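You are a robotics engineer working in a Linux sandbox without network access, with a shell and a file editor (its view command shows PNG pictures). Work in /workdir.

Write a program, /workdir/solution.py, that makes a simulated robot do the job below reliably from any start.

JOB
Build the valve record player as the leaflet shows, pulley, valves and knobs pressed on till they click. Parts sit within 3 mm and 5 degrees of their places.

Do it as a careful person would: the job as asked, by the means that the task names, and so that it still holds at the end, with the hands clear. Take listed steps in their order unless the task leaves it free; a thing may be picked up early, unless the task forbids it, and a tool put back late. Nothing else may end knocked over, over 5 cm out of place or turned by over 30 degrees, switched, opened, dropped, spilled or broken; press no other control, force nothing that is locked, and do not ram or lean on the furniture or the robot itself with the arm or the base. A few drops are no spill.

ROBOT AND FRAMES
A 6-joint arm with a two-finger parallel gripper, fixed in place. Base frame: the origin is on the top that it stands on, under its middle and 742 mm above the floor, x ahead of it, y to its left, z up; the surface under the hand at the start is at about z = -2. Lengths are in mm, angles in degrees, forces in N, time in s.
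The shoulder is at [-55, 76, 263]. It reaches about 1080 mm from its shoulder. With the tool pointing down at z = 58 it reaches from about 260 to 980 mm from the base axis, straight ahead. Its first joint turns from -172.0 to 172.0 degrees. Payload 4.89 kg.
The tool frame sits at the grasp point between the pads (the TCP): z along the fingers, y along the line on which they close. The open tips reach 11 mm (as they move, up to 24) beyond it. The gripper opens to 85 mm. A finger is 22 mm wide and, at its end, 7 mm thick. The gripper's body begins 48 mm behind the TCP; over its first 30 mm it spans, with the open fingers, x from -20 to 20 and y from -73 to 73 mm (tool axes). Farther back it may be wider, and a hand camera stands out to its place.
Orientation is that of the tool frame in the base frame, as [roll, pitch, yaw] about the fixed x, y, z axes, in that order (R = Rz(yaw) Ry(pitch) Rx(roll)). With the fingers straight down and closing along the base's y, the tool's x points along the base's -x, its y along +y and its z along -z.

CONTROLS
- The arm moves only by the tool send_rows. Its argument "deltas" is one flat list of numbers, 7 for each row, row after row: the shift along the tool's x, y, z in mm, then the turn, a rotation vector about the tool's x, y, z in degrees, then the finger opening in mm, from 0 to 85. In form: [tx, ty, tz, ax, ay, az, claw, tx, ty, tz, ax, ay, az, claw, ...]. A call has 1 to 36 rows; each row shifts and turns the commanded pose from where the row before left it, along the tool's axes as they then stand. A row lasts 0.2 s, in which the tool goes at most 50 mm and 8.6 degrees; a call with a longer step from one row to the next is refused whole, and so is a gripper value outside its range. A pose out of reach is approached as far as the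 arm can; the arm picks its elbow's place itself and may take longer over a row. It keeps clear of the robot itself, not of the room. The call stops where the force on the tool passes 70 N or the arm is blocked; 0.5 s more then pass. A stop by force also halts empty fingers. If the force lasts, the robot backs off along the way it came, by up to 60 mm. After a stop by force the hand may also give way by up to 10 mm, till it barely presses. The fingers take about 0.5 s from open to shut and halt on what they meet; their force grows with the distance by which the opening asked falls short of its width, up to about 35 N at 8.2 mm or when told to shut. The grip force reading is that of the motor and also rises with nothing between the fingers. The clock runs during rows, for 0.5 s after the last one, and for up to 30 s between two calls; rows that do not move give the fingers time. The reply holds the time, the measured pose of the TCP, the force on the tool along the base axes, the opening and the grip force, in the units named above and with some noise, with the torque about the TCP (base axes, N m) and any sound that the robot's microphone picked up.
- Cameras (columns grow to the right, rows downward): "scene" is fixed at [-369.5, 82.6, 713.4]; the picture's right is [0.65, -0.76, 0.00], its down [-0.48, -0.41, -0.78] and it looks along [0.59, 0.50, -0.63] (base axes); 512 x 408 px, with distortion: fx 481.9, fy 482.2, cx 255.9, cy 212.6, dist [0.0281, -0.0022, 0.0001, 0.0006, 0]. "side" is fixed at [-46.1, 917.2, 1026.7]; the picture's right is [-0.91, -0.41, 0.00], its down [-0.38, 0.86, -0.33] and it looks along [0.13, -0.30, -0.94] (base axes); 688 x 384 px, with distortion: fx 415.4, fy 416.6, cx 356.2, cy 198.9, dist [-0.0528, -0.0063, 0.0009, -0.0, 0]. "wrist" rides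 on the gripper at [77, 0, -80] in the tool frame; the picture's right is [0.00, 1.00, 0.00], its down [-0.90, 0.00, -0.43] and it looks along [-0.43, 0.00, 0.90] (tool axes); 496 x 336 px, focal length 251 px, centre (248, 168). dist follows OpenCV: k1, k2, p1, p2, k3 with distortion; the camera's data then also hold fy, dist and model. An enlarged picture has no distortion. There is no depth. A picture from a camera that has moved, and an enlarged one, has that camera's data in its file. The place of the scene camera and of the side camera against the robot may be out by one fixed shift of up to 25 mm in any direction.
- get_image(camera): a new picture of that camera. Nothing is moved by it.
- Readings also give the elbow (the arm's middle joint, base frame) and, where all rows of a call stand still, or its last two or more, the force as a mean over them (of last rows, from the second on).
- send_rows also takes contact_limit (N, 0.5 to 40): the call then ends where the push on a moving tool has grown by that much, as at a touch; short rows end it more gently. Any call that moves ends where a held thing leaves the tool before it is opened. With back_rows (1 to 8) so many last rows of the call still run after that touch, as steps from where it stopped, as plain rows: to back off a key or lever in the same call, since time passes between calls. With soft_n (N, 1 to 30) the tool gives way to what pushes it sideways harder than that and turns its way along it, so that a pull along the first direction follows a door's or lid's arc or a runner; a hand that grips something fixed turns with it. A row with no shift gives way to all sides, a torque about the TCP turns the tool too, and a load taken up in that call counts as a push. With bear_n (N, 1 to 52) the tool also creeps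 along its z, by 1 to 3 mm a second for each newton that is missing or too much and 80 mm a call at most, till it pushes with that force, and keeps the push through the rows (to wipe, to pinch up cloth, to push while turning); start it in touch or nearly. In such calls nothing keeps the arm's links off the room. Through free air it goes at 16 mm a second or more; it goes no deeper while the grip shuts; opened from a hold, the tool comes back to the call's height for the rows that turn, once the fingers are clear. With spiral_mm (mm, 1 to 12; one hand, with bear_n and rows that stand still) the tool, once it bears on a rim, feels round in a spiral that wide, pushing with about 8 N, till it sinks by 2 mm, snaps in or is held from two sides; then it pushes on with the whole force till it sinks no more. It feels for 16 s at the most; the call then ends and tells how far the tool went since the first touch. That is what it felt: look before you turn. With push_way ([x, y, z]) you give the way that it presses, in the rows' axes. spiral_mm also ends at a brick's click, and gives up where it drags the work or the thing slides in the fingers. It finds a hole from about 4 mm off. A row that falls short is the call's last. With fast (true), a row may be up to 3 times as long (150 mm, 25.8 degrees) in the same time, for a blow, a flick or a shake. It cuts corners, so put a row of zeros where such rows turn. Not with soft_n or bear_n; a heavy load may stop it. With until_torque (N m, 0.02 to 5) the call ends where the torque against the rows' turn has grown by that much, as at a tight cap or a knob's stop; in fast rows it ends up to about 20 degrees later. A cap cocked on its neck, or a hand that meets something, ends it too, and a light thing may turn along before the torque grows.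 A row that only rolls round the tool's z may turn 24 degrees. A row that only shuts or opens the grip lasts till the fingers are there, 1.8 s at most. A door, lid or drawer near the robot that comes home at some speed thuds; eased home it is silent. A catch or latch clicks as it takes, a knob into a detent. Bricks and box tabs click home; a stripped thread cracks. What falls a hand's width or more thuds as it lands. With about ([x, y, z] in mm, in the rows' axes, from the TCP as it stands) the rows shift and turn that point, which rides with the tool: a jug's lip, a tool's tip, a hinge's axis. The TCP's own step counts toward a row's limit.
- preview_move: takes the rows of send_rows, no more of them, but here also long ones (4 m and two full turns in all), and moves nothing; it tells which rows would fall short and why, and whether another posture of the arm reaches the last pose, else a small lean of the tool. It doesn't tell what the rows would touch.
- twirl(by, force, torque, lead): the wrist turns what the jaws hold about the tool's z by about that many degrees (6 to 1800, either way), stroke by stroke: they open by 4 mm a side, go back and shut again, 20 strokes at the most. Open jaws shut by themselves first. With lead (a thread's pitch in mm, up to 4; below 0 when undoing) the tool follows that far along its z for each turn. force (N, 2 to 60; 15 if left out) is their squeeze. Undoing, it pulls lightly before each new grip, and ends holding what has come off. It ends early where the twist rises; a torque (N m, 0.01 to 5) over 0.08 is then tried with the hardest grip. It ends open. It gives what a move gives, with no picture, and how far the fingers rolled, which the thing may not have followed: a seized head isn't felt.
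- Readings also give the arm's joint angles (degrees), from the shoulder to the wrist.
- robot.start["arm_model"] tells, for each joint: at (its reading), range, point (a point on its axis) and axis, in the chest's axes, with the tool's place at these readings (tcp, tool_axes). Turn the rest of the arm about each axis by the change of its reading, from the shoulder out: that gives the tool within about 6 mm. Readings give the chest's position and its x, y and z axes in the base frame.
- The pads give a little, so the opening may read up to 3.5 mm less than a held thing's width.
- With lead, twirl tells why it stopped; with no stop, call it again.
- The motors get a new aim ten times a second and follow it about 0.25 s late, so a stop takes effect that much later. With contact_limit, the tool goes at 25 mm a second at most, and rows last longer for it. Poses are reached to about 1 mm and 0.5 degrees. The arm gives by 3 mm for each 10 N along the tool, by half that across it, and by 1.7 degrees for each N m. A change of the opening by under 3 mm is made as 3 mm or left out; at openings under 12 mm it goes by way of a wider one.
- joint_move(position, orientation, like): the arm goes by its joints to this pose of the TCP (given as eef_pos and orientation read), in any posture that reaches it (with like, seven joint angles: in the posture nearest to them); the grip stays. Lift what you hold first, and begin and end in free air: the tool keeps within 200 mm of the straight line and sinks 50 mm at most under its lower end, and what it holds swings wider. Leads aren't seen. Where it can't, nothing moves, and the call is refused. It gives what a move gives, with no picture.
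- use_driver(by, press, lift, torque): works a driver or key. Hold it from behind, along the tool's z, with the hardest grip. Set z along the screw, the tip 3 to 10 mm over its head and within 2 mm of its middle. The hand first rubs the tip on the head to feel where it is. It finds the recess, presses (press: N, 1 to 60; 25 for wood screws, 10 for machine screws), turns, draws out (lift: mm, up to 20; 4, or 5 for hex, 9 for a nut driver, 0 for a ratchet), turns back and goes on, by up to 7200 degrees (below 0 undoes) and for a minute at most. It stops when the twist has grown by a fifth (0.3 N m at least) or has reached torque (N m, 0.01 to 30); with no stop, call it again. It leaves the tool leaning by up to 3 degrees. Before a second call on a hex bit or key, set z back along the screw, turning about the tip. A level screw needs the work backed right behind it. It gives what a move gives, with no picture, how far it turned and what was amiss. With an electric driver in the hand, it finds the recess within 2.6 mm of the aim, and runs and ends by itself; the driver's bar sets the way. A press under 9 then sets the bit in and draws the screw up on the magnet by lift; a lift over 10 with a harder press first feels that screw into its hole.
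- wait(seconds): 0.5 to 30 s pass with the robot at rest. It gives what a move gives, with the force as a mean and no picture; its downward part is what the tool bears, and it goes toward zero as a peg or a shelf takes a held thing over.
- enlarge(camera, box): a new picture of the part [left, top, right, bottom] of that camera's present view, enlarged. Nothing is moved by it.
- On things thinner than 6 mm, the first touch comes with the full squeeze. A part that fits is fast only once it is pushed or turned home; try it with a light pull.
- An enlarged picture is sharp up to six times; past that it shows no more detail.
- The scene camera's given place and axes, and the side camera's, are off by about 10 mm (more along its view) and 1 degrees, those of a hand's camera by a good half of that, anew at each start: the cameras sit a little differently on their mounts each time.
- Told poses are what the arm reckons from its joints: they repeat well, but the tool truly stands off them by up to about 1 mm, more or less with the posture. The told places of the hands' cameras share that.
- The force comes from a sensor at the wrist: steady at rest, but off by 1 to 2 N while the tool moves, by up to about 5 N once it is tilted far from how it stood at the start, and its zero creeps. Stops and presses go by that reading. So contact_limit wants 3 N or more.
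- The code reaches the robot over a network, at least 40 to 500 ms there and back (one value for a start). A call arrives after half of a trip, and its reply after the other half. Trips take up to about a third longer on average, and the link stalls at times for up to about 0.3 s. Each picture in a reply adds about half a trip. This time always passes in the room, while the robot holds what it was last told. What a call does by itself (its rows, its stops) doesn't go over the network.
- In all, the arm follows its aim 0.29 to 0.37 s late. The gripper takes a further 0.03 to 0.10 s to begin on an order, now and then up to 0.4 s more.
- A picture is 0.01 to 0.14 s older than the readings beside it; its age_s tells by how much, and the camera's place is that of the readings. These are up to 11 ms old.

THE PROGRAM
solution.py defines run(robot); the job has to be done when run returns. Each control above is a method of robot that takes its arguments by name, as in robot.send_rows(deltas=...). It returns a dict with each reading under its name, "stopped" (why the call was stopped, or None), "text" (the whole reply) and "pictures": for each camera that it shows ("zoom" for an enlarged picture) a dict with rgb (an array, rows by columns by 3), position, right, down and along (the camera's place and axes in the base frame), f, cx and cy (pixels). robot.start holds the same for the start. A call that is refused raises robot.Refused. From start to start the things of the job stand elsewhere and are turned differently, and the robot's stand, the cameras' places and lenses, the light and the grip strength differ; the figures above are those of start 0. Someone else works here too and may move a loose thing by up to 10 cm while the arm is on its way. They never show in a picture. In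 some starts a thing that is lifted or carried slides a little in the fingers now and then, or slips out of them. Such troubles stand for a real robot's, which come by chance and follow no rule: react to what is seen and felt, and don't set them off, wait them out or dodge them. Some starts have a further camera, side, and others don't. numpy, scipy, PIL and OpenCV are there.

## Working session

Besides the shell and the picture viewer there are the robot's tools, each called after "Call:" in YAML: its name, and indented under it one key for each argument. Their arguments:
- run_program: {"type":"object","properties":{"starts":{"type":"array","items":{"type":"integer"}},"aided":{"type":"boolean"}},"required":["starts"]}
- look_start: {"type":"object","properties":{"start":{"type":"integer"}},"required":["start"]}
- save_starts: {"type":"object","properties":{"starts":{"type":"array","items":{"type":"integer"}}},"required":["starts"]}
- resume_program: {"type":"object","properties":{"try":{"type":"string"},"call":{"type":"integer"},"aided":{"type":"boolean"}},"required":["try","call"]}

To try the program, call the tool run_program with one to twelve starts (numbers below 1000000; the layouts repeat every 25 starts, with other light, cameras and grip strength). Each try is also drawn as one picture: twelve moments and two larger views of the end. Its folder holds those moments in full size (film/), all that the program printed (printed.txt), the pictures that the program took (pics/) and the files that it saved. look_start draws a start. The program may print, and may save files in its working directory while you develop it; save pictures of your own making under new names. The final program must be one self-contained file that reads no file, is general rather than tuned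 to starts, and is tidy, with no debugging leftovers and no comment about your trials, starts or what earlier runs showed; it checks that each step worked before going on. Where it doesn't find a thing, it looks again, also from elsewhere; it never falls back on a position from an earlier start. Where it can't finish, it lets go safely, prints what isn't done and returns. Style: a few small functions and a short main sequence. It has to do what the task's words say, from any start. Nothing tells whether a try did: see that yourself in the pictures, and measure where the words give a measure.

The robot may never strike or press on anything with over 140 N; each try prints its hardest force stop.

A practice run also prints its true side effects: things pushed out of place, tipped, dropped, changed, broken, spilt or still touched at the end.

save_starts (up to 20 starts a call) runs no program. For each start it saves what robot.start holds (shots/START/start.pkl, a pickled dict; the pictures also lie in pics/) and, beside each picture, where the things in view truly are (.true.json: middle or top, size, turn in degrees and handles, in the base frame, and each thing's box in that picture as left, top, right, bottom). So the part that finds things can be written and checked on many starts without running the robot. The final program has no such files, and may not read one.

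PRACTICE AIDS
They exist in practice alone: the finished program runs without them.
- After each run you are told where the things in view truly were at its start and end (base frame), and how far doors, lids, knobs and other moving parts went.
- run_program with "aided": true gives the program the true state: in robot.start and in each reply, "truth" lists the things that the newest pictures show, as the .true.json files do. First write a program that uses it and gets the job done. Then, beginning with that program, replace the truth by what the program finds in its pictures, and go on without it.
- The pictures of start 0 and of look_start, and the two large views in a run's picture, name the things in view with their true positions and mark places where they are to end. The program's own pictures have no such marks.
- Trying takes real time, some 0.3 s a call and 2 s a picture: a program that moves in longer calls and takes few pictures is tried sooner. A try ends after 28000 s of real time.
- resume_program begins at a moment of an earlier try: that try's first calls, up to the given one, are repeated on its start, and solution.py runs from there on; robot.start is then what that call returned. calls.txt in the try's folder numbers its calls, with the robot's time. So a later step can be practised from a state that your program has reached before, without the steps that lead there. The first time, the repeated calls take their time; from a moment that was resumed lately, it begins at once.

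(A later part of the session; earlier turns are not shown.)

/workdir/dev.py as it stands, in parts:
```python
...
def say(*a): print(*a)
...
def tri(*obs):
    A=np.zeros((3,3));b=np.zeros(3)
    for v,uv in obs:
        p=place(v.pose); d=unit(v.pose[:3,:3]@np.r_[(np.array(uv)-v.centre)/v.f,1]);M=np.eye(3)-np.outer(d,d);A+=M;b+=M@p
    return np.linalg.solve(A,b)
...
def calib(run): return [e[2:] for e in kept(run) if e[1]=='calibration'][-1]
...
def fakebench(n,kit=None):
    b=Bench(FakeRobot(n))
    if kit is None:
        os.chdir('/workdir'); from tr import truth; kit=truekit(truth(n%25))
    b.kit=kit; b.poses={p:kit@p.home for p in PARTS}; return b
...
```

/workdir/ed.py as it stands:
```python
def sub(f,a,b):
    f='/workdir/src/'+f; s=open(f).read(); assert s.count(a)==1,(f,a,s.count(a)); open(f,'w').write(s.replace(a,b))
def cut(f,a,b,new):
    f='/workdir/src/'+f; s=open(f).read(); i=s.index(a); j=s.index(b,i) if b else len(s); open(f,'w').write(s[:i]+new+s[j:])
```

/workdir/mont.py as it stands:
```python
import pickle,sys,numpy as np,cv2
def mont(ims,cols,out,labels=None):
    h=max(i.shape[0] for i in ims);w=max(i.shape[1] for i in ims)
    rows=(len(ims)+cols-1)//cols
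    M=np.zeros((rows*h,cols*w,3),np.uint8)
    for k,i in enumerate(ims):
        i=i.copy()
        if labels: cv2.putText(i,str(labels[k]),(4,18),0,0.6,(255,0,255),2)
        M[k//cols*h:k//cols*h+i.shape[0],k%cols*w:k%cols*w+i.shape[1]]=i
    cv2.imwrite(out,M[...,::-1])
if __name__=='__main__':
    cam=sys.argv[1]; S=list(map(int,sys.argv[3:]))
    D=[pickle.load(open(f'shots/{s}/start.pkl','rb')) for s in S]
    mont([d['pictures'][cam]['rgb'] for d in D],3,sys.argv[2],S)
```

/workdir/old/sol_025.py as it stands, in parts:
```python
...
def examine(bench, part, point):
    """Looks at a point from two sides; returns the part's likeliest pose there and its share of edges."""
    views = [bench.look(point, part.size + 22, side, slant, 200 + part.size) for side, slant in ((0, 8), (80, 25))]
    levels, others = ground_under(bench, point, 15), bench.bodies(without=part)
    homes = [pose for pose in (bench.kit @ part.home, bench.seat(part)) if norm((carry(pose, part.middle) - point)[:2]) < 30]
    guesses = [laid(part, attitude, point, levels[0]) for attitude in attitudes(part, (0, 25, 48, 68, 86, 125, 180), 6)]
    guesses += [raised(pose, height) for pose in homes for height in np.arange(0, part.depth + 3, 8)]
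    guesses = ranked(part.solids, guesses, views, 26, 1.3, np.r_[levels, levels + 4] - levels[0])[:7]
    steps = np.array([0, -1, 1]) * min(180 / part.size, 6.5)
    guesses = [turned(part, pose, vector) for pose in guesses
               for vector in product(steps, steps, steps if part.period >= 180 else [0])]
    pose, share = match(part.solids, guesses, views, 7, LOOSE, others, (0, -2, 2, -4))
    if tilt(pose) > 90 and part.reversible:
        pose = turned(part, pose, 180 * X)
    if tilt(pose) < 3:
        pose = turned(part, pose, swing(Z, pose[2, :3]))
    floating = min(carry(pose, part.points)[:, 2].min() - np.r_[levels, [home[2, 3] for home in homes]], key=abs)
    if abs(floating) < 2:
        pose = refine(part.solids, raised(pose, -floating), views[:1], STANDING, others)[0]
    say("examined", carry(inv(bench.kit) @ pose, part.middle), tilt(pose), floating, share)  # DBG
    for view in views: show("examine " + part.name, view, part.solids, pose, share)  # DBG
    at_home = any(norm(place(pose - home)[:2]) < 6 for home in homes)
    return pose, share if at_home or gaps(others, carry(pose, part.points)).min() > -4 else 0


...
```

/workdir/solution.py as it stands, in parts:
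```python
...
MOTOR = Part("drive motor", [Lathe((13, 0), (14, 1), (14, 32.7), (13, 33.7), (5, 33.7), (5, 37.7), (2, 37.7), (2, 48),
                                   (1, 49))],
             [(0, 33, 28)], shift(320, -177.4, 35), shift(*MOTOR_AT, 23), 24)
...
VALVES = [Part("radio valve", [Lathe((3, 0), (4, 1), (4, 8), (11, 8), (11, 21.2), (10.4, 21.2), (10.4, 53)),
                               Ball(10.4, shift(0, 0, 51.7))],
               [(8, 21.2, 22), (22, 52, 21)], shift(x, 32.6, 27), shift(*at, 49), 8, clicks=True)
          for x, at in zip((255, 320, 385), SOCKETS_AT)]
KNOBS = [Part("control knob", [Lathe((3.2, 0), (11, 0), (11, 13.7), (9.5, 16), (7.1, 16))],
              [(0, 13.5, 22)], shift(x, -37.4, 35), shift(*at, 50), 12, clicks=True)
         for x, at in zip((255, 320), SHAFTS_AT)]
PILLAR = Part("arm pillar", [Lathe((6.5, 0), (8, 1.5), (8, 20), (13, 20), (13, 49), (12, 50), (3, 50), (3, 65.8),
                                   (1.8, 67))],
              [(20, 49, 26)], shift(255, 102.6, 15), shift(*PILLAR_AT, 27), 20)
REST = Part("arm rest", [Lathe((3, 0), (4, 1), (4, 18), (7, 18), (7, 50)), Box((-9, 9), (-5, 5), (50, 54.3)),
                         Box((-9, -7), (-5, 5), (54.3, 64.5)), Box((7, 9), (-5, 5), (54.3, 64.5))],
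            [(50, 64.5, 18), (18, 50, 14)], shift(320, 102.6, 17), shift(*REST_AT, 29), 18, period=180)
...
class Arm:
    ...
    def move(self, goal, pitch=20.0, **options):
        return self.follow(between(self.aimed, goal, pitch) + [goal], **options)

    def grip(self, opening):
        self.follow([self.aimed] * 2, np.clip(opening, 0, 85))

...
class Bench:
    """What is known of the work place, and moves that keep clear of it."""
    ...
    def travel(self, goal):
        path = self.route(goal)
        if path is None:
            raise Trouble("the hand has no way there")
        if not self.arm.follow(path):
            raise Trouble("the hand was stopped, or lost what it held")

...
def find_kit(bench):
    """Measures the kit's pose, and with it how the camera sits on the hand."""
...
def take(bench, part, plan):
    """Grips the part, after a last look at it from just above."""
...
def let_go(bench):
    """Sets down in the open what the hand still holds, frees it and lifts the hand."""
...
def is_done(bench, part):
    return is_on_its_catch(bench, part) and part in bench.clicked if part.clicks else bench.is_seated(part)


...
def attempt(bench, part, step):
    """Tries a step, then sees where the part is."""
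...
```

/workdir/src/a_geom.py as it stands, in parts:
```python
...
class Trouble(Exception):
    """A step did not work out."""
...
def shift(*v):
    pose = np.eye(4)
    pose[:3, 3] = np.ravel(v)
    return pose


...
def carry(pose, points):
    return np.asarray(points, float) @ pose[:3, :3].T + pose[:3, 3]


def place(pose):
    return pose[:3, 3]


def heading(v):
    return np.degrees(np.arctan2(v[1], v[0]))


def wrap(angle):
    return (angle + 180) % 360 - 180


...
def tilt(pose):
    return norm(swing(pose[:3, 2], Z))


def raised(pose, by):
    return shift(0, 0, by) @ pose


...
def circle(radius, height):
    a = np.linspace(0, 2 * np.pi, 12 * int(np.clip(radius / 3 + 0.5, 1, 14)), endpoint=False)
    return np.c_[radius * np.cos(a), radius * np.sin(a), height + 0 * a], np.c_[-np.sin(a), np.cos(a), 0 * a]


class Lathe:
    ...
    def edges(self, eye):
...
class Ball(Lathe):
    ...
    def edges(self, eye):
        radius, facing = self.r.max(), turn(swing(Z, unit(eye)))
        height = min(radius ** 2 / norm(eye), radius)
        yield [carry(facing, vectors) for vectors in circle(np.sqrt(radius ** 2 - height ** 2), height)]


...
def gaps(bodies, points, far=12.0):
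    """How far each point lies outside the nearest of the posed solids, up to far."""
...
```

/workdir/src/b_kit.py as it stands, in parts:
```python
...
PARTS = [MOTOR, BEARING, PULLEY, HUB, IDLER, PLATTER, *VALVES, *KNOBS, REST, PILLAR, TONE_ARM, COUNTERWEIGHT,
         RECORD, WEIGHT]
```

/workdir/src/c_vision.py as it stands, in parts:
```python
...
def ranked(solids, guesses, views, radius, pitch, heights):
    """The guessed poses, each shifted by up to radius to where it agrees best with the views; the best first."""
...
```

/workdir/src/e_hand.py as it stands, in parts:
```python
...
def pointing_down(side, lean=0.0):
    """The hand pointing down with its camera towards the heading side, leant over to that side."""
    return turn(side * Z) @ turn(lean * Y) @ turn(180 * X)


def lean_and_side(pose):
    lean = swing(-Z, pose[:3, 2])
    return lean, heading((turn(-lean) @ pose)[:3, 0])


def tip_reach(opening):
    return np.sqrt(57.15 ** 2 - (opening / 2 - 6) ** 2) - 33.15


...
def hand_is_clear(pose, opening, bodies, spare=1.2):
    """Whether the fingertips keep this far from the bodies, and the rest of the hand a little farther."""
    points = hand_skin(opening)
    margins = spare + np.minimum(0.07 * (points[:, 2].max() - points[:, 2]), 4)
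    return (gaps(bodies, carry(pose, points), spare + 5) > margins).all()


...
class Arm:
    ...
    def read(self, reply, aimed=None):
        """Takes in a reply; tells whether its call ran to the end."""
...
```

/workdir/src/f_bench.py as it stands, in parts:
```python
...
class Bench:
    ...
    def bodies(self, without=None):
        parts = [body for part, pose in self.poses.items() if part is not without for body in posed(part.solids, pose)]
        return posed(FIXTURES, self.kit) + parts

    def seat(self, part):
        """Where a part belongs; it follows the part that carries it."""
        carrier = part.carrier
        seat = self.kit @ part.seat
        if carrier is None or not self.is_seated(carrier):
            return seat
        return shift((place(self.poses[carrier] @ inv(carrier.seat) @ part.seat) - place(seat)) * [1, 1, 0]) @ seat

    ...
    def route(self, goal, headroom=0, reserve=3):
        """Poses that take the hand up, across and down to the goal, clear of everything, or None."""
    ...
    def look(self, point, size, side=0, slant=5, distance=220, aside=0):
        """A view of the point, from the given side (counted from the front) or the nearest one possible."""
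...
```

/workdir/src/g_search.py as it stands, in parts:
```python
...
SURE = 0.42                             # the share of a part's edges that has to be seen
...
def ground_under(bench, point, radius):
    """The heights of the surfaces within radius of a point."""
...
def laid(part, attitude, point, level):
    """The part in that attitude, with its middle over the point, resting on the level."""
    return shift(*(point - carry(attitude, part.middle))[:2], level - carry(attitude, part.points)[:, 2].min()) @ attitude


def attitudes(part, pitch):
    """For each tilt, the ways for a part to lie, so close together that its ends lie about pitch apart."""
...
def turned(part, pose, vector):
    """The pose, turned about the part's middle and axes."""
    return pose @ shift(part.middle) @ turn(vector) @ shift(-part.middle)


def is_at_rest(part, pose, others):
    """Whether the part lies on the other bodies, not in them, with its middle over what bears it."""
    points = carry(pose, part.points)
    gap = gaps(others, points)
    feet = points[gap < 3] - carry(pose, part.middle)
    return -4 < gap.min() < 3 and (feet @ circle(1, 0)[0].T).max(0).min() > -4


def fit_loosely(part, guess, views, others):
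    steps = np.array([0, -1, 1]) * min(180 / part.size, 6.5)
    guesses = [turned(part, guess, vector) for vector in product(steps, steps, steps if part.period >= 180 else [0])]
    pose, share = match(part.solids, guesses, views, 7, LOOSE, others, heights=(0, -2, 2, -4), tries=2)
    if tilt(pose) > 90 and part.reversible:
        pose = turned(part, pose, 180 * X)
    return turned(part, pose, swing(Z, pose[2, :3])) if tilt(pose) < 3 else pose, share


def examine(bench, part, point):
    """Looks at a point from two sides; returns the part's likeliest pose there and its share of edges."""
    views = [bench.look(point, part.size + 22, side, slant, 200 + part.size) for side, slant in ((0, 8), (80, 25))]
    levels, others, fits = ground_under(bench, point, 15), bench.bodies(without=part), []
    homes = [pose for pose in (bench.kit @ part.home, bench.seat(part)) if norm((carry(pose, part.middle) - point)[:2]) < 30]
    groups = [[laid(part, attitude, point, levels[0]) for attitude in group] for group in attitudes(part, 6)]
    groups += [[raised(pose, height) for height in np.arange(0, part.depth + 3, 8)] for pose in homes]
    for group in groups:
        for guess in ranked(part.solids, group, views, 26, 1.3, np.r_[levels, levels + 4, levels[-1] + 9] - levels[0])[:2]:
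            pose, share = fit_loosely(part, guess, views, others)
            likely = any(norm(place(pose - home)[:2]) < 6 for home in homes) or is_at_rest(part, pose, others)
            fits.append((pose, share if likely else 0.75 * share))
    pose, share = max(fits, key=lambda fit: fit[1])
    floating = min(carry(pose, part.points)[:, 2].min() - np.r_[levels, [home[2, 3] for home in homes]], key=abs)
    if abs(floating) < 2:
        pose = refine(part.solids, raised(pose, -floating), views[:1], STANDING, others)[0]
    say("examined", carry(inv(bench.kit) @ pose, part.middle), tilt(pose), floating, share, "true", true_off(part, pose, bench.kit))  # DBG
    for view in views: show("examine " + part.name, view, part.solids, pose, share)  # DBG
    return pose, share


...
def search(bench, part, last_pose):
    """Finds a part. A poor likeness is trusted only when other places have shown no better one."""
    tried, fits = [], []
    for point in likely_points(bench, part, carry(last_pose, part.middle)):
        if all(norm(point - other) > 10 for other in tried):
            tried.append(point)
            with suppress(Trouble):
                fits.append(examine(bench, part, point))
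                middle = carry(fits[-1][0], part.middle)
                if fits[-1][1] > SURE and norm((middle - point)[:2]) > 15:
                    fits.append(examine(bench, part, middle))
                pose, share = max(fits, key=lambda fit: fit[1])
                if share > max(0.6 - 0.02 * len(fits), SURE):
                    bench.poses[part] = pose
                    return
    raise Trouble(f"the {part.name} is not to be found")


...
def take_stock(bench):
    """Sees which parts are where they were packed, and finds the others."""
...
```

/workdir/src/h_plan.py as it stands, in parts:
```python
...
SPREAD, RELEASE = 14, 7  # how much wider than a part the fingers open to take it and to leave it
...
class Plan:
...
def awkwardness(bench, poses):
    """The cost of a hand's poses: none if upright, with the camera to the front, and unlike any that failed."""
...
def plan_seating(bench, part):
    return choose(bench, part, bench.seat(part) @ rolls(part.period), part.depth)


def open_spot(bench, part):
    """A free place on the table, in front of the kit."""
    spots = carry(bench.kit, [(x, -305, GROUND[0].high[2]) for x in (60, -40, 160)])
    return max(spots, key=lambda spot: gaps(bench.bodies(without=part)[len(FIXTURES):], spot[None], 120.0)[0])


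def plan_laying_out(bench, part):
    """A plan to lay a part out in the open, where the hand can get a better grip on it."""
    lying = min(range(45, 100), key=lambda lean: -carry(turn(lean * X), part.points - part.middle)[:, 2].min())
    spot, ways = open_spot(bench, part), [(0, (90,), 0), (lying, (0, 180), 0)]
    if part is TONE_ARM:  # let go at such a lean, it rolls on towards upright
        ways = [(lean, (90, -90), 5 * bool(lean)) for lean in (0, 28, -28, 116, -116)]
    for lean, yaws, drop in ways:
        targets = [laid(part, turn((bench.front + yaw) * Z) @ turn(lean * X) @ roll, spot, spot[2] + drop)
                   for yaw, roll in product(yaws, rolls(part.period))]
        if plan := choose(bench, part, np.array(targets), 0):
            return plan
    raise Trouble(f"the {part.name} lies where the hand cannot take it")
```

View /workdir/v/a.png

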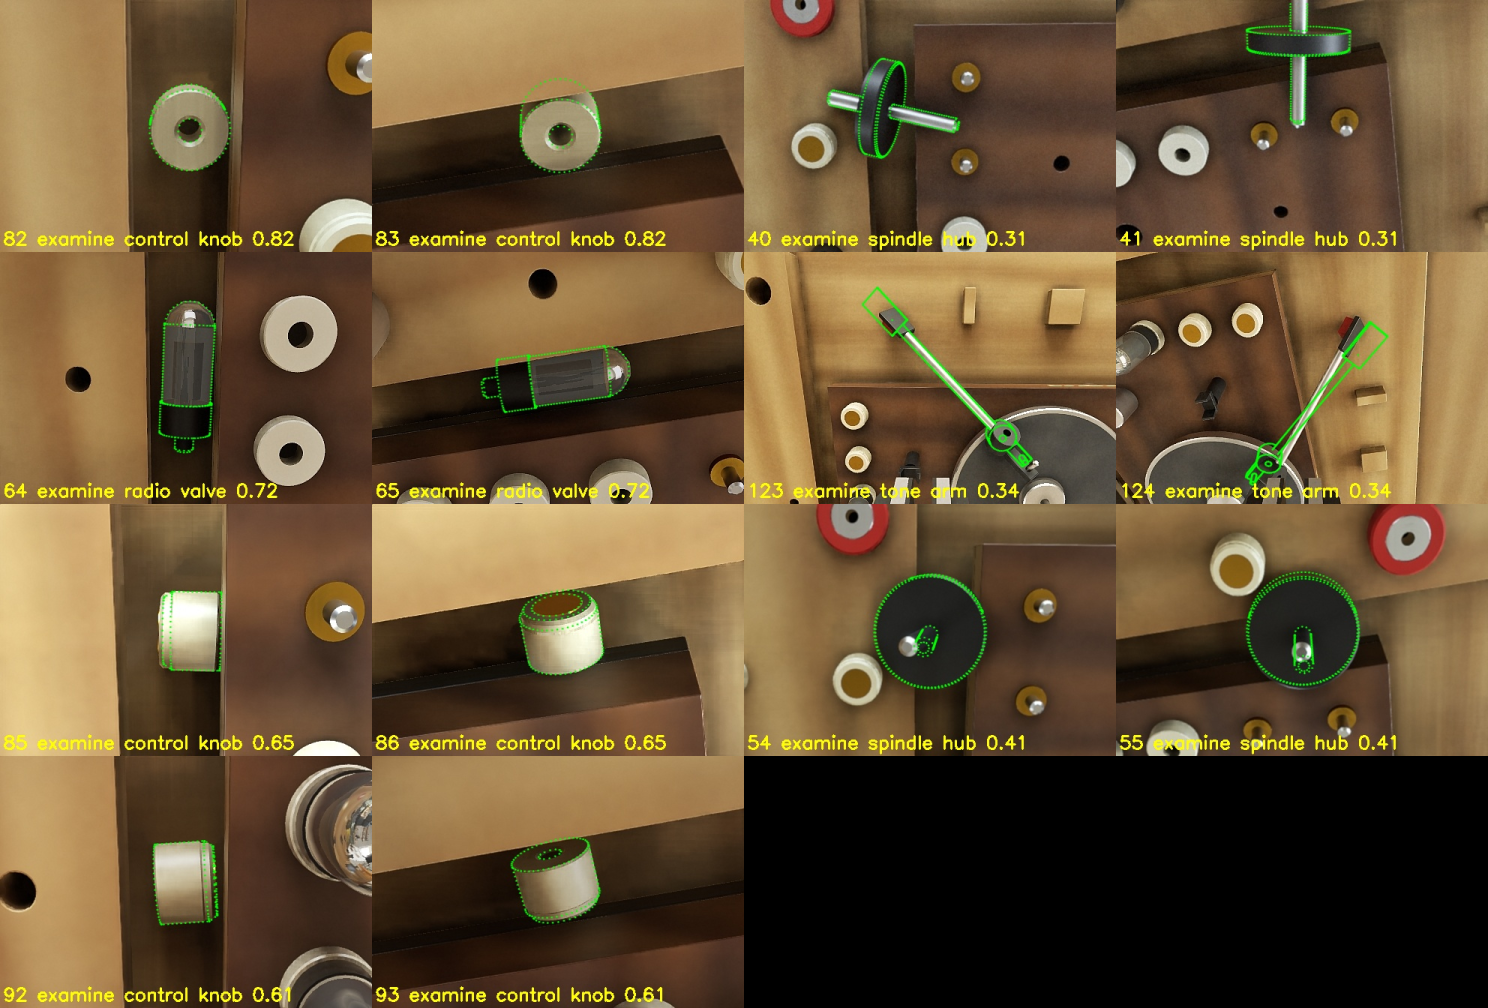

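```bash
cd /workdir && python - <<'E'
from ed import *
cut('g_search.py','def examine(bench, part, point):','    floating = ','''def best_fit(part, groups, views, radius, heights, homes, others):
    """The best fit from any group of guesses; a pose in which the part could not rest counts for less."""
    fits = []
    for group in groups:
        for guess in ranked(part.solids, group, views, radius, 1.3, heights)[:2]:
            pose, share = fit_loosely(part, guess, views, others)
            likely = any(norm(place(pose - home)[:2]) < 6 for home in homes) or is_at_rest(part, pose, others)
            fits.append((pose, share if likely else 0.75 * share))
    return max(fits, key=lambda fit: fit[1])


def examine(bench, part, point):
    """Looks at a point from two sides; returns the part's likeliest pose there and its share of edges."""
    views = [bench.look(point, part.size + 22, side, slant, 200 + part.size) for side, slant in ((0, 8), (80, 25))]
    levels, others = ground_under(bench, point, 15), bench.bodies(without=part)
    homes = [pose for pose in (bench.kit @ part.home, bench.seat(part)) if norm((carry(pose, part.middle) - point)[:2]) < 30]
    groups = [[laid(part, attitude, point, levels[0]) for attitude in group] for group in attitudes(part, 6)]
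    groups += [[raised(pose, height) for height in np.arange(0, part.depth + 3, 8)] for pose in homes]
    pose, share = best_fit(part, groups, views, 26, np.arange(0, np.ptp(levels) + 10, 4), homes, others)
    for axis in (Y, X, Z, Y, X) if part.period >= 180 else (Y, X, Y):
        if 0.2 < share < 0.65:  # it may lean on something
            group = [turned(part, pose, angle * axis) for angle in (*range(-36, 37, 3), *range(45, 316, 15))]
            fit = best_fit(part, [group], views, 13, range(-12, 13, 3), homes, others)
            pose, share = fit if fit[1] > share else (pose, share)
''')
E
cat > exa.py <<'E'
# exa.py run:view ... : repeats examinations offline
import sys,re
from dev import *
cv2.setNumThreads(1)
import dev
dev.say=lambda *a:None
for arg in sys.argv[1:]:
    run,ns=arg.split(':'); V=views(run); kit,mount=calib(run); L=open(f'runs/{run}/log.txt').read().split('\n')
    for n in map(int,ns.split(',')):
        name=V[n].label[8:]; b=fakebench(int(run.split('start')[1]),kit)
        i=[i for i,l in enumerate(L) if f' view {n} examine' in l][0]
        last={}
        cand=[p for p in PARTS if p.name==name]
        def seated(p): return any(v.n<n and v.label==p.name and v.share>SURE and norm(place(v.fit-kit@p.seat))<3 for v in V.values())
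        for p in PARTS:
            if seated(p): b.poses[p]=kit@p.seat
        part=([p for p in cand if not seated(p)] or cand)[0]; del b.poses[part]
        m=re.search(r'true \((.*?)\) tilt (\d+)',L[i-1]); true=carry(V[n].fit,part.middle)+kit[:3,:3]@np.array(m[1].split(),float) if m else np.zeros(3)
        it=iter([V[n],V[n+1]]); b.look=lambda *a,**k: next(it)
        point=tri((V[n],(247.5,167.5)),(V[n+1],(247.5,167.5))); t=time.time()
        pose,sh=examine(b,part,point)
        print(run,n,name,'old %.2f new %.2f'%(V[n].share,sh),'err',(carry(pose,part.middle)-true).round(1),'tilt %.0f'%tilt(pose),m and m[2],'point off %.0f'%norm((point-true)[:2]),'%.0fs'%(time.time()-t),flush=True)
E
export OMP_NUM_THREADS=1 OPENBLAS_NUM_THREADS=1; (python exa.py 034_start2:40,43,45 034_start14:48,52,54 034_start0:77 034_start4:59 034_start22:87 > t1.out 2>&1 &  python exa.py 034_start7:123,114 032_start28:85,88,93,95 > t2.out 2>&1; wait); cat t1.out t2.out
```

```text
034_start2 40 spindle hub old 0.31 new 0.61 err [-0.7 -0.1  0.6] tilt 75 75 point off 20 68s
034_start2 43 spindle hub old 0.21 new 0.61 err [-0.5  0.2 -0.4] tilt 76 75 point off 1 79s
034_start2 45 spindle hub old 0.27 new 0.62 err [-0.7 -0.1  0.4] tilt 76 75 point off 15 70s
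034_start14 48 spindle hub old 0.38 new 0.66 err [0.3 0.1 0.1] tilt 15 15 point off 4 50s
034_start14 52 spindle hub old 0.47 new 0.60 err [-0.1  1.7 -7.6] tilt 171 15 point off 24 63s
034_start14 54 spindle hub old 0.41 new 0.64 err [0.4 0.1 0. ] tilt 15 15 point off 1 62s
034_start0 77 control knob old 0.23 new 0.32 err [-60.8 -11.5 -19.3] tilt 87 0 point off 43 20s
034_start4 59 radio valve old 0.37 new 0.46 err [61.  34.5 54.7] tilt 23 91 point off 74 31s
034_start22 87 control knob old 0.30 new 0.33 err [-60.8 -11.3 -10.1] tilt 89 0 point off 43 17s
034_start7 123 tone arm old 0.34 new 0.81 err [-0.3 -0.2  0.5] tilt 50 50 point off 23 169s
034_start7 114 tone arm old 0.18 new 0.17 err [ 31.3 -36.4   3. ] tilt 90 50 point off 59 54s
032_start28 85 tone arm old 0.44 new 0.46 err [ 35.2 -40.4  44.4] tilt 91 179 point off 71 93s
032_start28 88 tone arm old 0.64 new 0.71 err [-0.5  0.4  2.7] tilt 0 179 point off 25 54s
032_start28 93 tone arm old 0.54 new 0.64 err [ 2.1 28.8  4.6] tilt 84 179 point off 28 95s
032_start28 95 tone arm old 0.44 new 0.37 err [-15.3 -72.3   7.6] tilt 0 179 point off 106 94s
```

```bash
cd /workdir && cat > t.py <<'E'
import glob,re,numpy as np,collections
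T=collections.defaultdict(list);F=collections.defaultdict(list)
for f in sorted(glob.glob('runs/02[567]*/log.txt')+glob.glob('runs/03[24]*/log.txt')):
    L=open(f).read().split('\n')
    for i,l in enumerate(L):
        m=re.search(r'examined \[.*?\] (\S+) \S+ (\S+) true \((.*?)\) tilt (\d+)',l)
        if m:
            v=re.search(r'view (\d+) examine (.*?) \d',L[i+1]); e=np.linalg.norm(np.array(m[3].split(),float))
            (T if e<3 else F)[v[2]].append((float(m[2]),f.split('/')[1].replace('_start','_')+':'+v[1]))
for k in T: print(k,len(T[k]),sorted(T[k])[:3],'| false',sorted(F[k])[-2:])
E
python t.py; grep -E "injected|TROUBLE|examined|plan" runs/034_start7/log.txt | sed 's/  */ /g' | cut -c1-130 | sed -n 3,32p
```

```text
main bearing 57 [(0.59, '032_46:39'), (0.63, '027_32:27'), (0.64, '034_4:41')] | false [(0.36, '034_11:24'), (0.41, '026_22:24')]
radio valve 23 [(0.61, '026_24:51'), (0.62, '027_31:61'), (0.67, '026_5:74')] | false [(0.4, '034_10:54'), (0.71, '026_22:59')]
spindle hub 33 [(0.4, '034_14:108'), (0.4, '034_14:157'), (0.4, '034_14:66')] | false [(0.47, '034_14:87'), (0.49, '034_14:69')]
motor pulley 5 [(0.62, '026_1:44'), (0.66, '026_21:54'), (0.68, '027_41:47')] | false [(0.24, '026_21:51'), (0.32, '034_1:41')]
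control knob 3 [(0.8, '026_12:68'), (0.83, '032_48:63'), (0.83, '034_22:81')] | false [(0.86, '034_0:94'), (0.87, '034_0:80')]
arm pillar 16 [(0.7, '027_42:37'), (0.71, '026_21:42'), (0.72, '032_46:44')] | false [(0.23, '032_46:29'), (0.32, '032_46:32')]
drive motor 9 [(0.56, '034_7:40'), (0.73, '034_14:33'), (0.74, '026_8:43')] | false [(0.3, '034_14:30'), (0.58, '034_7:33')]
record weight 4 [(0.76, '027_32:85'), (0.77, '027_44:88'), (0.79, '032_46:95')] | false [(0.31, '027_32:82'), (0.33, '032_37:84')]
tone arm 16 [(0.34, '034_7:123'), (0.54, '032_28:93'), (0.63, '032_28:111')] | false [(0.51, '032_28:90'), (0.52, '032_28:97')]
platter 9 [(0.48, '027_41:62'), (0.55, '027_41:70'), (0.63, '027_41:73')] | false [(0.2, '034_7:78'), (0.22, '034_23:46')]
record 16 [(0.63, '027_39:90'), (0.64, '027_39:111'), (0.65, '027_39:105')] | false [(0.13, '027_39:84'), (0.26, '027_41:109')]
idler wheel 4 [(0.71, '032_47:45'), (0.79, '027_42:56'), (0.8, '027_40:50')] | false [(0.33, '032_47:42'), (0.34, '027_40:47')]
counterweight 1 [(0.6, '034_1:96')] | false []
 106.7 plan main bearing cost 10.5 w 28.0 tip [ 0. 0. 23.5] short 0 (0, -1) (0, 0) depth 22 tilt 0
 106.7 plan main bearing cost 10.5 w 28.0 tip [ 0. 0. 23.5] short 0 (0, -1) (0, 0) depth 22 tilt 0
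 106.7 plan drive motor cost 8.5 w 28.0 tip [ 0. 0. 25.5] short 0 (0, 0) (0, 30) depth 24 tilt 0
 204.7 TROUBLE injected drive motor 9 26 [199.8 -99.43 149.64]
 204.7 TROUBLE test drop
 213.9 examined [202.23 -81.25 27.68] 71.67 1.47 0.22 true (24.2 -82.7 20.6) tilt 91
 258.1 examined [ 243.35 -117.63 18.2 ] 134.5 -6.7 0.58 true (-16.9 -46.3 30.0) tilt 91
 290.8 examined [ 265.03 -111.15 62.49] 20.98 1.78 0.26 true (-38.6 -52.8 -14.2) tilt 91
 290.8 TROUBLE the drive motor lies where the hand cannot take it
 332.0 examined [ 263.32 -111.06 60.13] 30.7 -2.44 0.29 true (-36.9 -52.9 -11.9) tilt 91
 371.7 examined [ 226.3 -163.71 49.3 ] 92.14 -0.51 0.56 true (0.1 -0.3 -1.1) tilt 91
 371.7 plan drive motor cost 47.1 w 28.0 tip [ 1.55 -5.8 33.93] short 0 (44, -28) (50, -105) depth 24 tilt 0
 468.4 plan main bearing cost 10.5 w 28.0 tip [ 0. 0. 23.5] short 0 (0, -1) (0, 0) depth 22 tilt 0
 505.2 TROUBLE injected main bearing 12 22 [ 89.24 -110.62 147.84]
 505.2 TROUBLE test drop
 514.4 examined [ 112.28 -111.38 23.15] 8.76 -1.18 0.28 true (9.5 -17.2 -4.9) tilt 79
 552.8 examined [ 121.33 -128.72 19.5 ] 78.94 -1.05 0.68 true (0.4 0.1 -1.3) tilt 79
 552.8 plan main bearing cost 8.2 w 20.0 tip [-0. -3. 8.33] short 0 (1, 21) (1, 90) depth 0 tilt 79
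 609.7 TROUBLE something keeps the fingers from the main bearing
 620.5 examined [ 121.6 -128.82 19.5 ] 79.56 -0.35 0.76 true (0.2 0.2 -1.3) tilt 79
 620.5 plan main bearing cost 12.6 w 20.0 tip [-0. -3. 8.33] short 0 (0, -159) (1, 90) depth 0 tilt 79
 678.1 TROUBLE something keeps the fingers from the main bearing
 693.2 examined [ 121.7 -128.67 19.52] 79.67 0.24 0.74 true (0.1 0.1 -1.3) tilt 79
 693.2 plan main bearing cost 14.5 w 20.0 tip [-0.78 -2.9 8.33] short 0 (15, 18) (1, 90) depth 0 tilt 79
 749.8 TROUBLE something keeps the fingers from the main bearing
 760.0 examined [ 121.47 -128.74 19.62] 80.28 -0.92 0.75 true (0.3 0.1 -1.4) tilt 79
 760.0 plan main bearing cost 18.6 w 20.0 tip [-0. -3. 8.33] short 0 (0, -159) (1, 90) depth 0 tilt 79
 841.5 examined [ 59.33 -306.01 10.57] 80.03 -1.96 0.77 true (0.1 -0.3 -1.3) tilt 80
 841.5 plan main bearing cost 41.2 w 28.0 tip [-0. -6. 28.57] short 3 (40, 88) (40, 0) depth 22 tilt 0
 899.8 plan motor pulley cost 6.4 w 16.0 tip [0. 0. 1.5] short 0 (0, 0) (0, 30) depth 11 tilt 0
```

```bash
cd /workdir && for f in runs/034_start7 runs/032_start43; do grep -B3 "something keeps" $f/log.txt | grep " \. " | sed 's/  */ /g' | cut -c1-260; done
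```

```text
 607.6 . [438.1 398.1 68.9] [0.1 0.8 0.9] 34.5 0.0 
 609.7 . [438.2 399.1 44.1] [-1.4 1.6 10.4] 34.8 1.2 
 676.0 . [438.7 396.7 68.8] [-0.4 0.9 0.7] 34.5 0.0 
 678.1 . [439.3 397.8 43.5] [-1.4 1.7 10.4] 34.8 1.3 
 747.8 . [440.4 402.8 67.8] [-0.3 0.6 0.3] 34.5 0.1 
 749.8 . [441.3 404.7 48.3] [-0.9 -0.1 2.2] 34.5 0.1 stopped in row 7: the force on the tool changed by as much as was asked; the commanded pose now lies on the row's line, as far along as the tool got
 559.9 . [103.6 485.3 86. ] [-0.2 -0.4 0. ] 20.9 0.1 
 562.0 . [103. 485.4 68.4] [-0.4 0. 0.3] 20.9 0.1 stopped in row 6: the force on the tool changed by as much as was asked; the commanded pose now lies on the row's line, as far along as the tool got
 691.7 . [-37.6 572.7 77.3] [-1.1 0.4 1.2] 20.9 0.2 
 693.9 . [-37.4 573.3 59.4] [-0.7 0.5 2.7] 20.9 0.1 stopped in row 7: the force on the tool changed by as much as was asked; the commanded pose now lies on the row's line, as far along as the tool got
```

```bash
cd /workdir && python - <<'E'
from ed import *
cut('g_search.py','def is_at_rest(','def fit_loosely','''def credibility(part, pose, others):
    """1 if the part lies on the other bodies with its middle over what bears it; less if it floats or is in them."""
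    points = carry(pose, part.points)
    gap = gaps(others, points)
    feet = points[gap < 3] - carry(pose, part.middle)
    if -4 < gap.min() < 3 and (feet @ circle(1, 0)[0].T).max(0).min() > -4:
        return 1
    return 0.75 if gap.min() > -8 else 0.5


''')
sub('g_search.py','''    """The best fit from any group of guesses; a pose in which the part could not rest counts for less."""''','''    """The best fit from any group of guesses. Near its homes a part may stand in a hole."""''')
sub('g_search.py','''radius, 1.3, heights)[:2]:''','''radius, max(radius / 20, 1.3), heights)[:2]:''')
sub('g_search.py','''            likely = any(norm(place(pose - home)[:2]) < 6 for home in homes) or is_at_rest(part, pose, others)
            fits.append((pose, share if likely else 0.75 * share))
''','''            at_home = any(norm(place(pose - home)[:2]) < 6 for home in homes)
            fits.append((pose, share if at_home else share * credibility(part, pose, others)))
''')
cut('g_search.py','    pose, share = best_fit(part, groups, views, 26','    floating = ','''    heights = np.arange(0, np.ptp(levels) + 10, 4)
    pose, share = best_fit(part, groups, views, max(0.4 * part.size, 26), heights, homes, others)
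    for axis in (Y, X, Z, Y, X) if part.period >= 180 else (Y, X, Y):
        if 0.2 < share < 0.72:  # it may lean on something
            groups = [[turned(part, pose, a * axis) for a in angles] for angles in (range(-36, 37, 3), range(45, 316, 9))]
            fit = best_fit(part, groups, views, 13, range(-12, 13, 3), homes, others)
            pose, share = fit if fit[1] > share else (pose, share)
''')
sub('g_search.py','max(0.6 - 0.02 * len(fits), SURE)','max(0.64 - 0.015 * len(fits), SURE)')
sub('h_plan.py','''def plan_laying_out(bench, part):''','''def grasps_from_above(bench, part):
    """Upright tool poses that close along or across the part's axis, as it lies, with their widths and costs."""
    pose = bench.poses[part]
    axis = bench.front if abs(pose[2, 2]) > 0.98 else heading(pose[:3, 2])
    for side, skew, aside, deep in product(range(0, 360, 90), range(-12, 13, 3), range(-9, 10), (5, 3, 1, -2)):
        tips = shift(carry(pose, part.middle)) @ pointing_down(axis + side + skew) @ shift(aside, 0, deep)
        x, y, z = carry(inv(tips) @ pose, part.points).T
        held = y[(np.abs(x) < 11) & (z < 0)]
        if len(held) and np.ptp(held) < 75:
            tool = tips @ shift(0, (held.min() + held.max()) / 2, -tip_reach(np.ptp(held)))
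            yield tool, np.ptp(held), awkwardness(bench, tool) + abs(skew) / 3 + abs(aside) / 3 - deep


def plan_fishing_out(bench, part):
    """A plan to lift a part out of a tight place, such as the gap between plinth and tray."""
    pose, others, spot = bench.poses[part], bench.bodies(without=part), open_spot(bench, part)
    ways = sorted(grasps_from_above(bench, part), key=lambda way: way[2])
    for spare, (tool, width, _) in product((0.8, 0, -1), ways):
        if all(hand_is_clear(tool, width + more, others, spare) for more in (SPREAD, 0)) and bench.route(tool):
            say("plan fishing", spare, width, carry(inv(bench.kit) @ tool, tip_reach(width) * Z), wrap(lean_and_side(tool)[1] - bench.front))  # DBG
            return Plan(inv(pose) @ tool, width, laid(part, pose, spot, spot[2]), 0, 0)
    raise Trouble(f"the {part.name} lies where the hand cannot take it")


def plan_laying_out(bench, part):''')
sub('h_plan.py','''            return plan
    raise Trouble(f"the {part.name} lies where the hand cannot take it")''','''            return plan
    return plan_fishing_out(bench, part)''')
E
cat > t.py <<'E'
from dev import *
for run,n,k in (('034_start0',82,10),('034_start4',64,6),('034_start10',85,10),('034_start22',92,10)):
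    V=views(run); kit,_=calib(run); b=fakebench(int(run.split('start')[1]),kit)
    for p in PARTS[:k]: b.poses[p]=kit@p.seat
    b.poses[PARTS[k]]=V[n].fit; t=time.time()
    try: plan_fishing_out(b,PARTS[k])
    except Trouble as e: print(e)
    print(time.time()-t)
E
export OMP_NUM_THREADS=1 OPENBLAS_NUM_THREADS=1; (python t.py > t1.out 2>&1; python exa.py 034_start2:40 034_start14:48,52 034_start7:33,40 034_start4:59 >> t1.out 2>&1 ) &  python exa.py 034_start7:123 032_start28:88,93 > t2.out 2>&1; wait; cat t1.out t2.out
```

```text
plan fishing 0.8 21.98299758750067 [214.25 -52.49  12.08] 89.99999999999994
0.9374701976776123
plan fishing 0.8 62.14918953596883 [214.6   34.61  17.01] 90.86404114685666
2.627075433731079
plan fishing 0.8 20.32534321007595 [213.68 -63.46  17.72] 88.99752265457437
4.069791793823242
plan fishing 0.8 22.686308241355725 [214.41  32.35  13.31] 91.18338773785615
0.7064321041107178
034_start2 40 spindle hub old 0.31 new 0.61 err [-0.7 -0.1  0.6] tilt 75 75 point off 20 73s
034_start14 48 spindle hub old 0.38 new 0.67 err [ 0.1 -0.1  2. ] tilt 16 15 point off 4 66s
034_start14 52 spindle hub old 0.47 new 0.64 err [0.5 0.3 0.2] tilt 15 15 point off 24 72s
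034_start7 33 drive motor old 0.58 new 0.70 err [ 0.3  0.4 -1.4] tilt 91 91 point off 16 50s
034_start7 40 drive motor old 0.56 new 0.62 err [ 0.3 -0.1  1.1] tilt 92 91 point off 6 52s
034_start4 59 radio valve old 0.37 new 0.46 err [61.  34.5 54.7] tilt 23 91 point off 74 37s
034_start7 123 tone arm old 0.34 new 0.61 err [-0.5 -0.2  1.2] tilt 52 50 point off 23 227s
032_start28 88 tone arm old 0.64 new 0.86 err [0.  1.  0.4] tilt 177 179 point off 25 67s
032_start28 93 tone arm old 0.54 new 0.84 err [-0.   0.7  1.3] tilt 177 179 point off 28 56s
```

```bash
cd /workdir && python - <<'E'
from ed import *
sub('g_search.py','if abs(floating) < 2:','if -4 < floating < 2:')
sub('h_plan.py','''    ways = sorted(grasps_from_above(bench, part), key=lambda way: way[2])
    for spare, (tool, width, _) in product((0.8, 0, -1), ways):
''','''    ways = [(cost - 1.5 * spare, tool, width, spare) for cost, tool, width in grasps_from_above(bench, part)
            for spare in (1, 0, -1)]
    for _, tool, width, spare in sorted(ways, key=lambda way: way[0]):
''')
sub('h_plan.py','''            yield tool, np.ptp(held), awkwardness(bench, tool) + abs(skew) / 3 + abs(aside) / 3 - deep''','''            yield awkwardness(bench, tool) + abs(skew) / 3 + abs(aside) / 3 - deep, tool, np.ptp(held)''')
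sub('h_plan.py','''"""Upright tool poses that close along or across the part's axis, as it lies, with their widths and costs."""''','''"""Ways for an upright hand to close along or across a part as it lies: costs, tool poses and widths."""''')
E
cat > exp/slot.py <<'E'


def run(robot):
    bench = Bench(robot); arm = bench.arm
    find_kit(bench); take_stock(bench)
    rng = np.random.default_rng(int(abs(bench.kit[0, 3]) * 1e3))
    for part in KNOBS[0], VALVES[0], (REST, PILLAR, MOTOR)[rng.integers(3)]:
        try:
            plan = plan_seating(bench, part); take(bench, part, plan)
            at = carry(bench.kit, (rng.uniform(197, 206), rng.uniform(-70, 90), 62))
            bench.travel(shift(at - place(plan.target)) @ plan.target @ plan.grasp)
            claw = arm.claw; arm.grip(arm.opening + 6); arm.move(raised(arm.aimed, 50)); arm.grip(claw)
            say("TROUBLE injected", part.name)
        except Trouble as t: say("TROUBLE", t)
        try:
            let_go(bench); search(bench, part, bench.poses.pop(part))
            for tries in range(6):
                if not is_done(bench, part): attempt(bench, part, advance)
        except Trouble as t: say("TROUBLE", t)
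        print(part.name, "done" if is_done(bench, part) else "FAILED")
    arm.move(raised(arm.aimed, 100))
E
cat src/*.py exp/slot.py > solution.py && python -m py_compile solution.py; python t.py
```

```text
plan fishing 1 21.98299758750067 [214.25 -52.49  12.08] 89.99999999999994
1.1381011009216309
plan fishing 0 62.14918953596883 [213.6   34.6   13.01] 90.86404114685666
1.1708793640136719
plan fishing -1 21.99999295885218 [212.68 -63.45  10.72] 88.99752265457437
2.4662485122680664
plan fishing 0 22.686308241355725 [213.41  32.33  13.31] 91.18338773785615
1.6185832023620605
```

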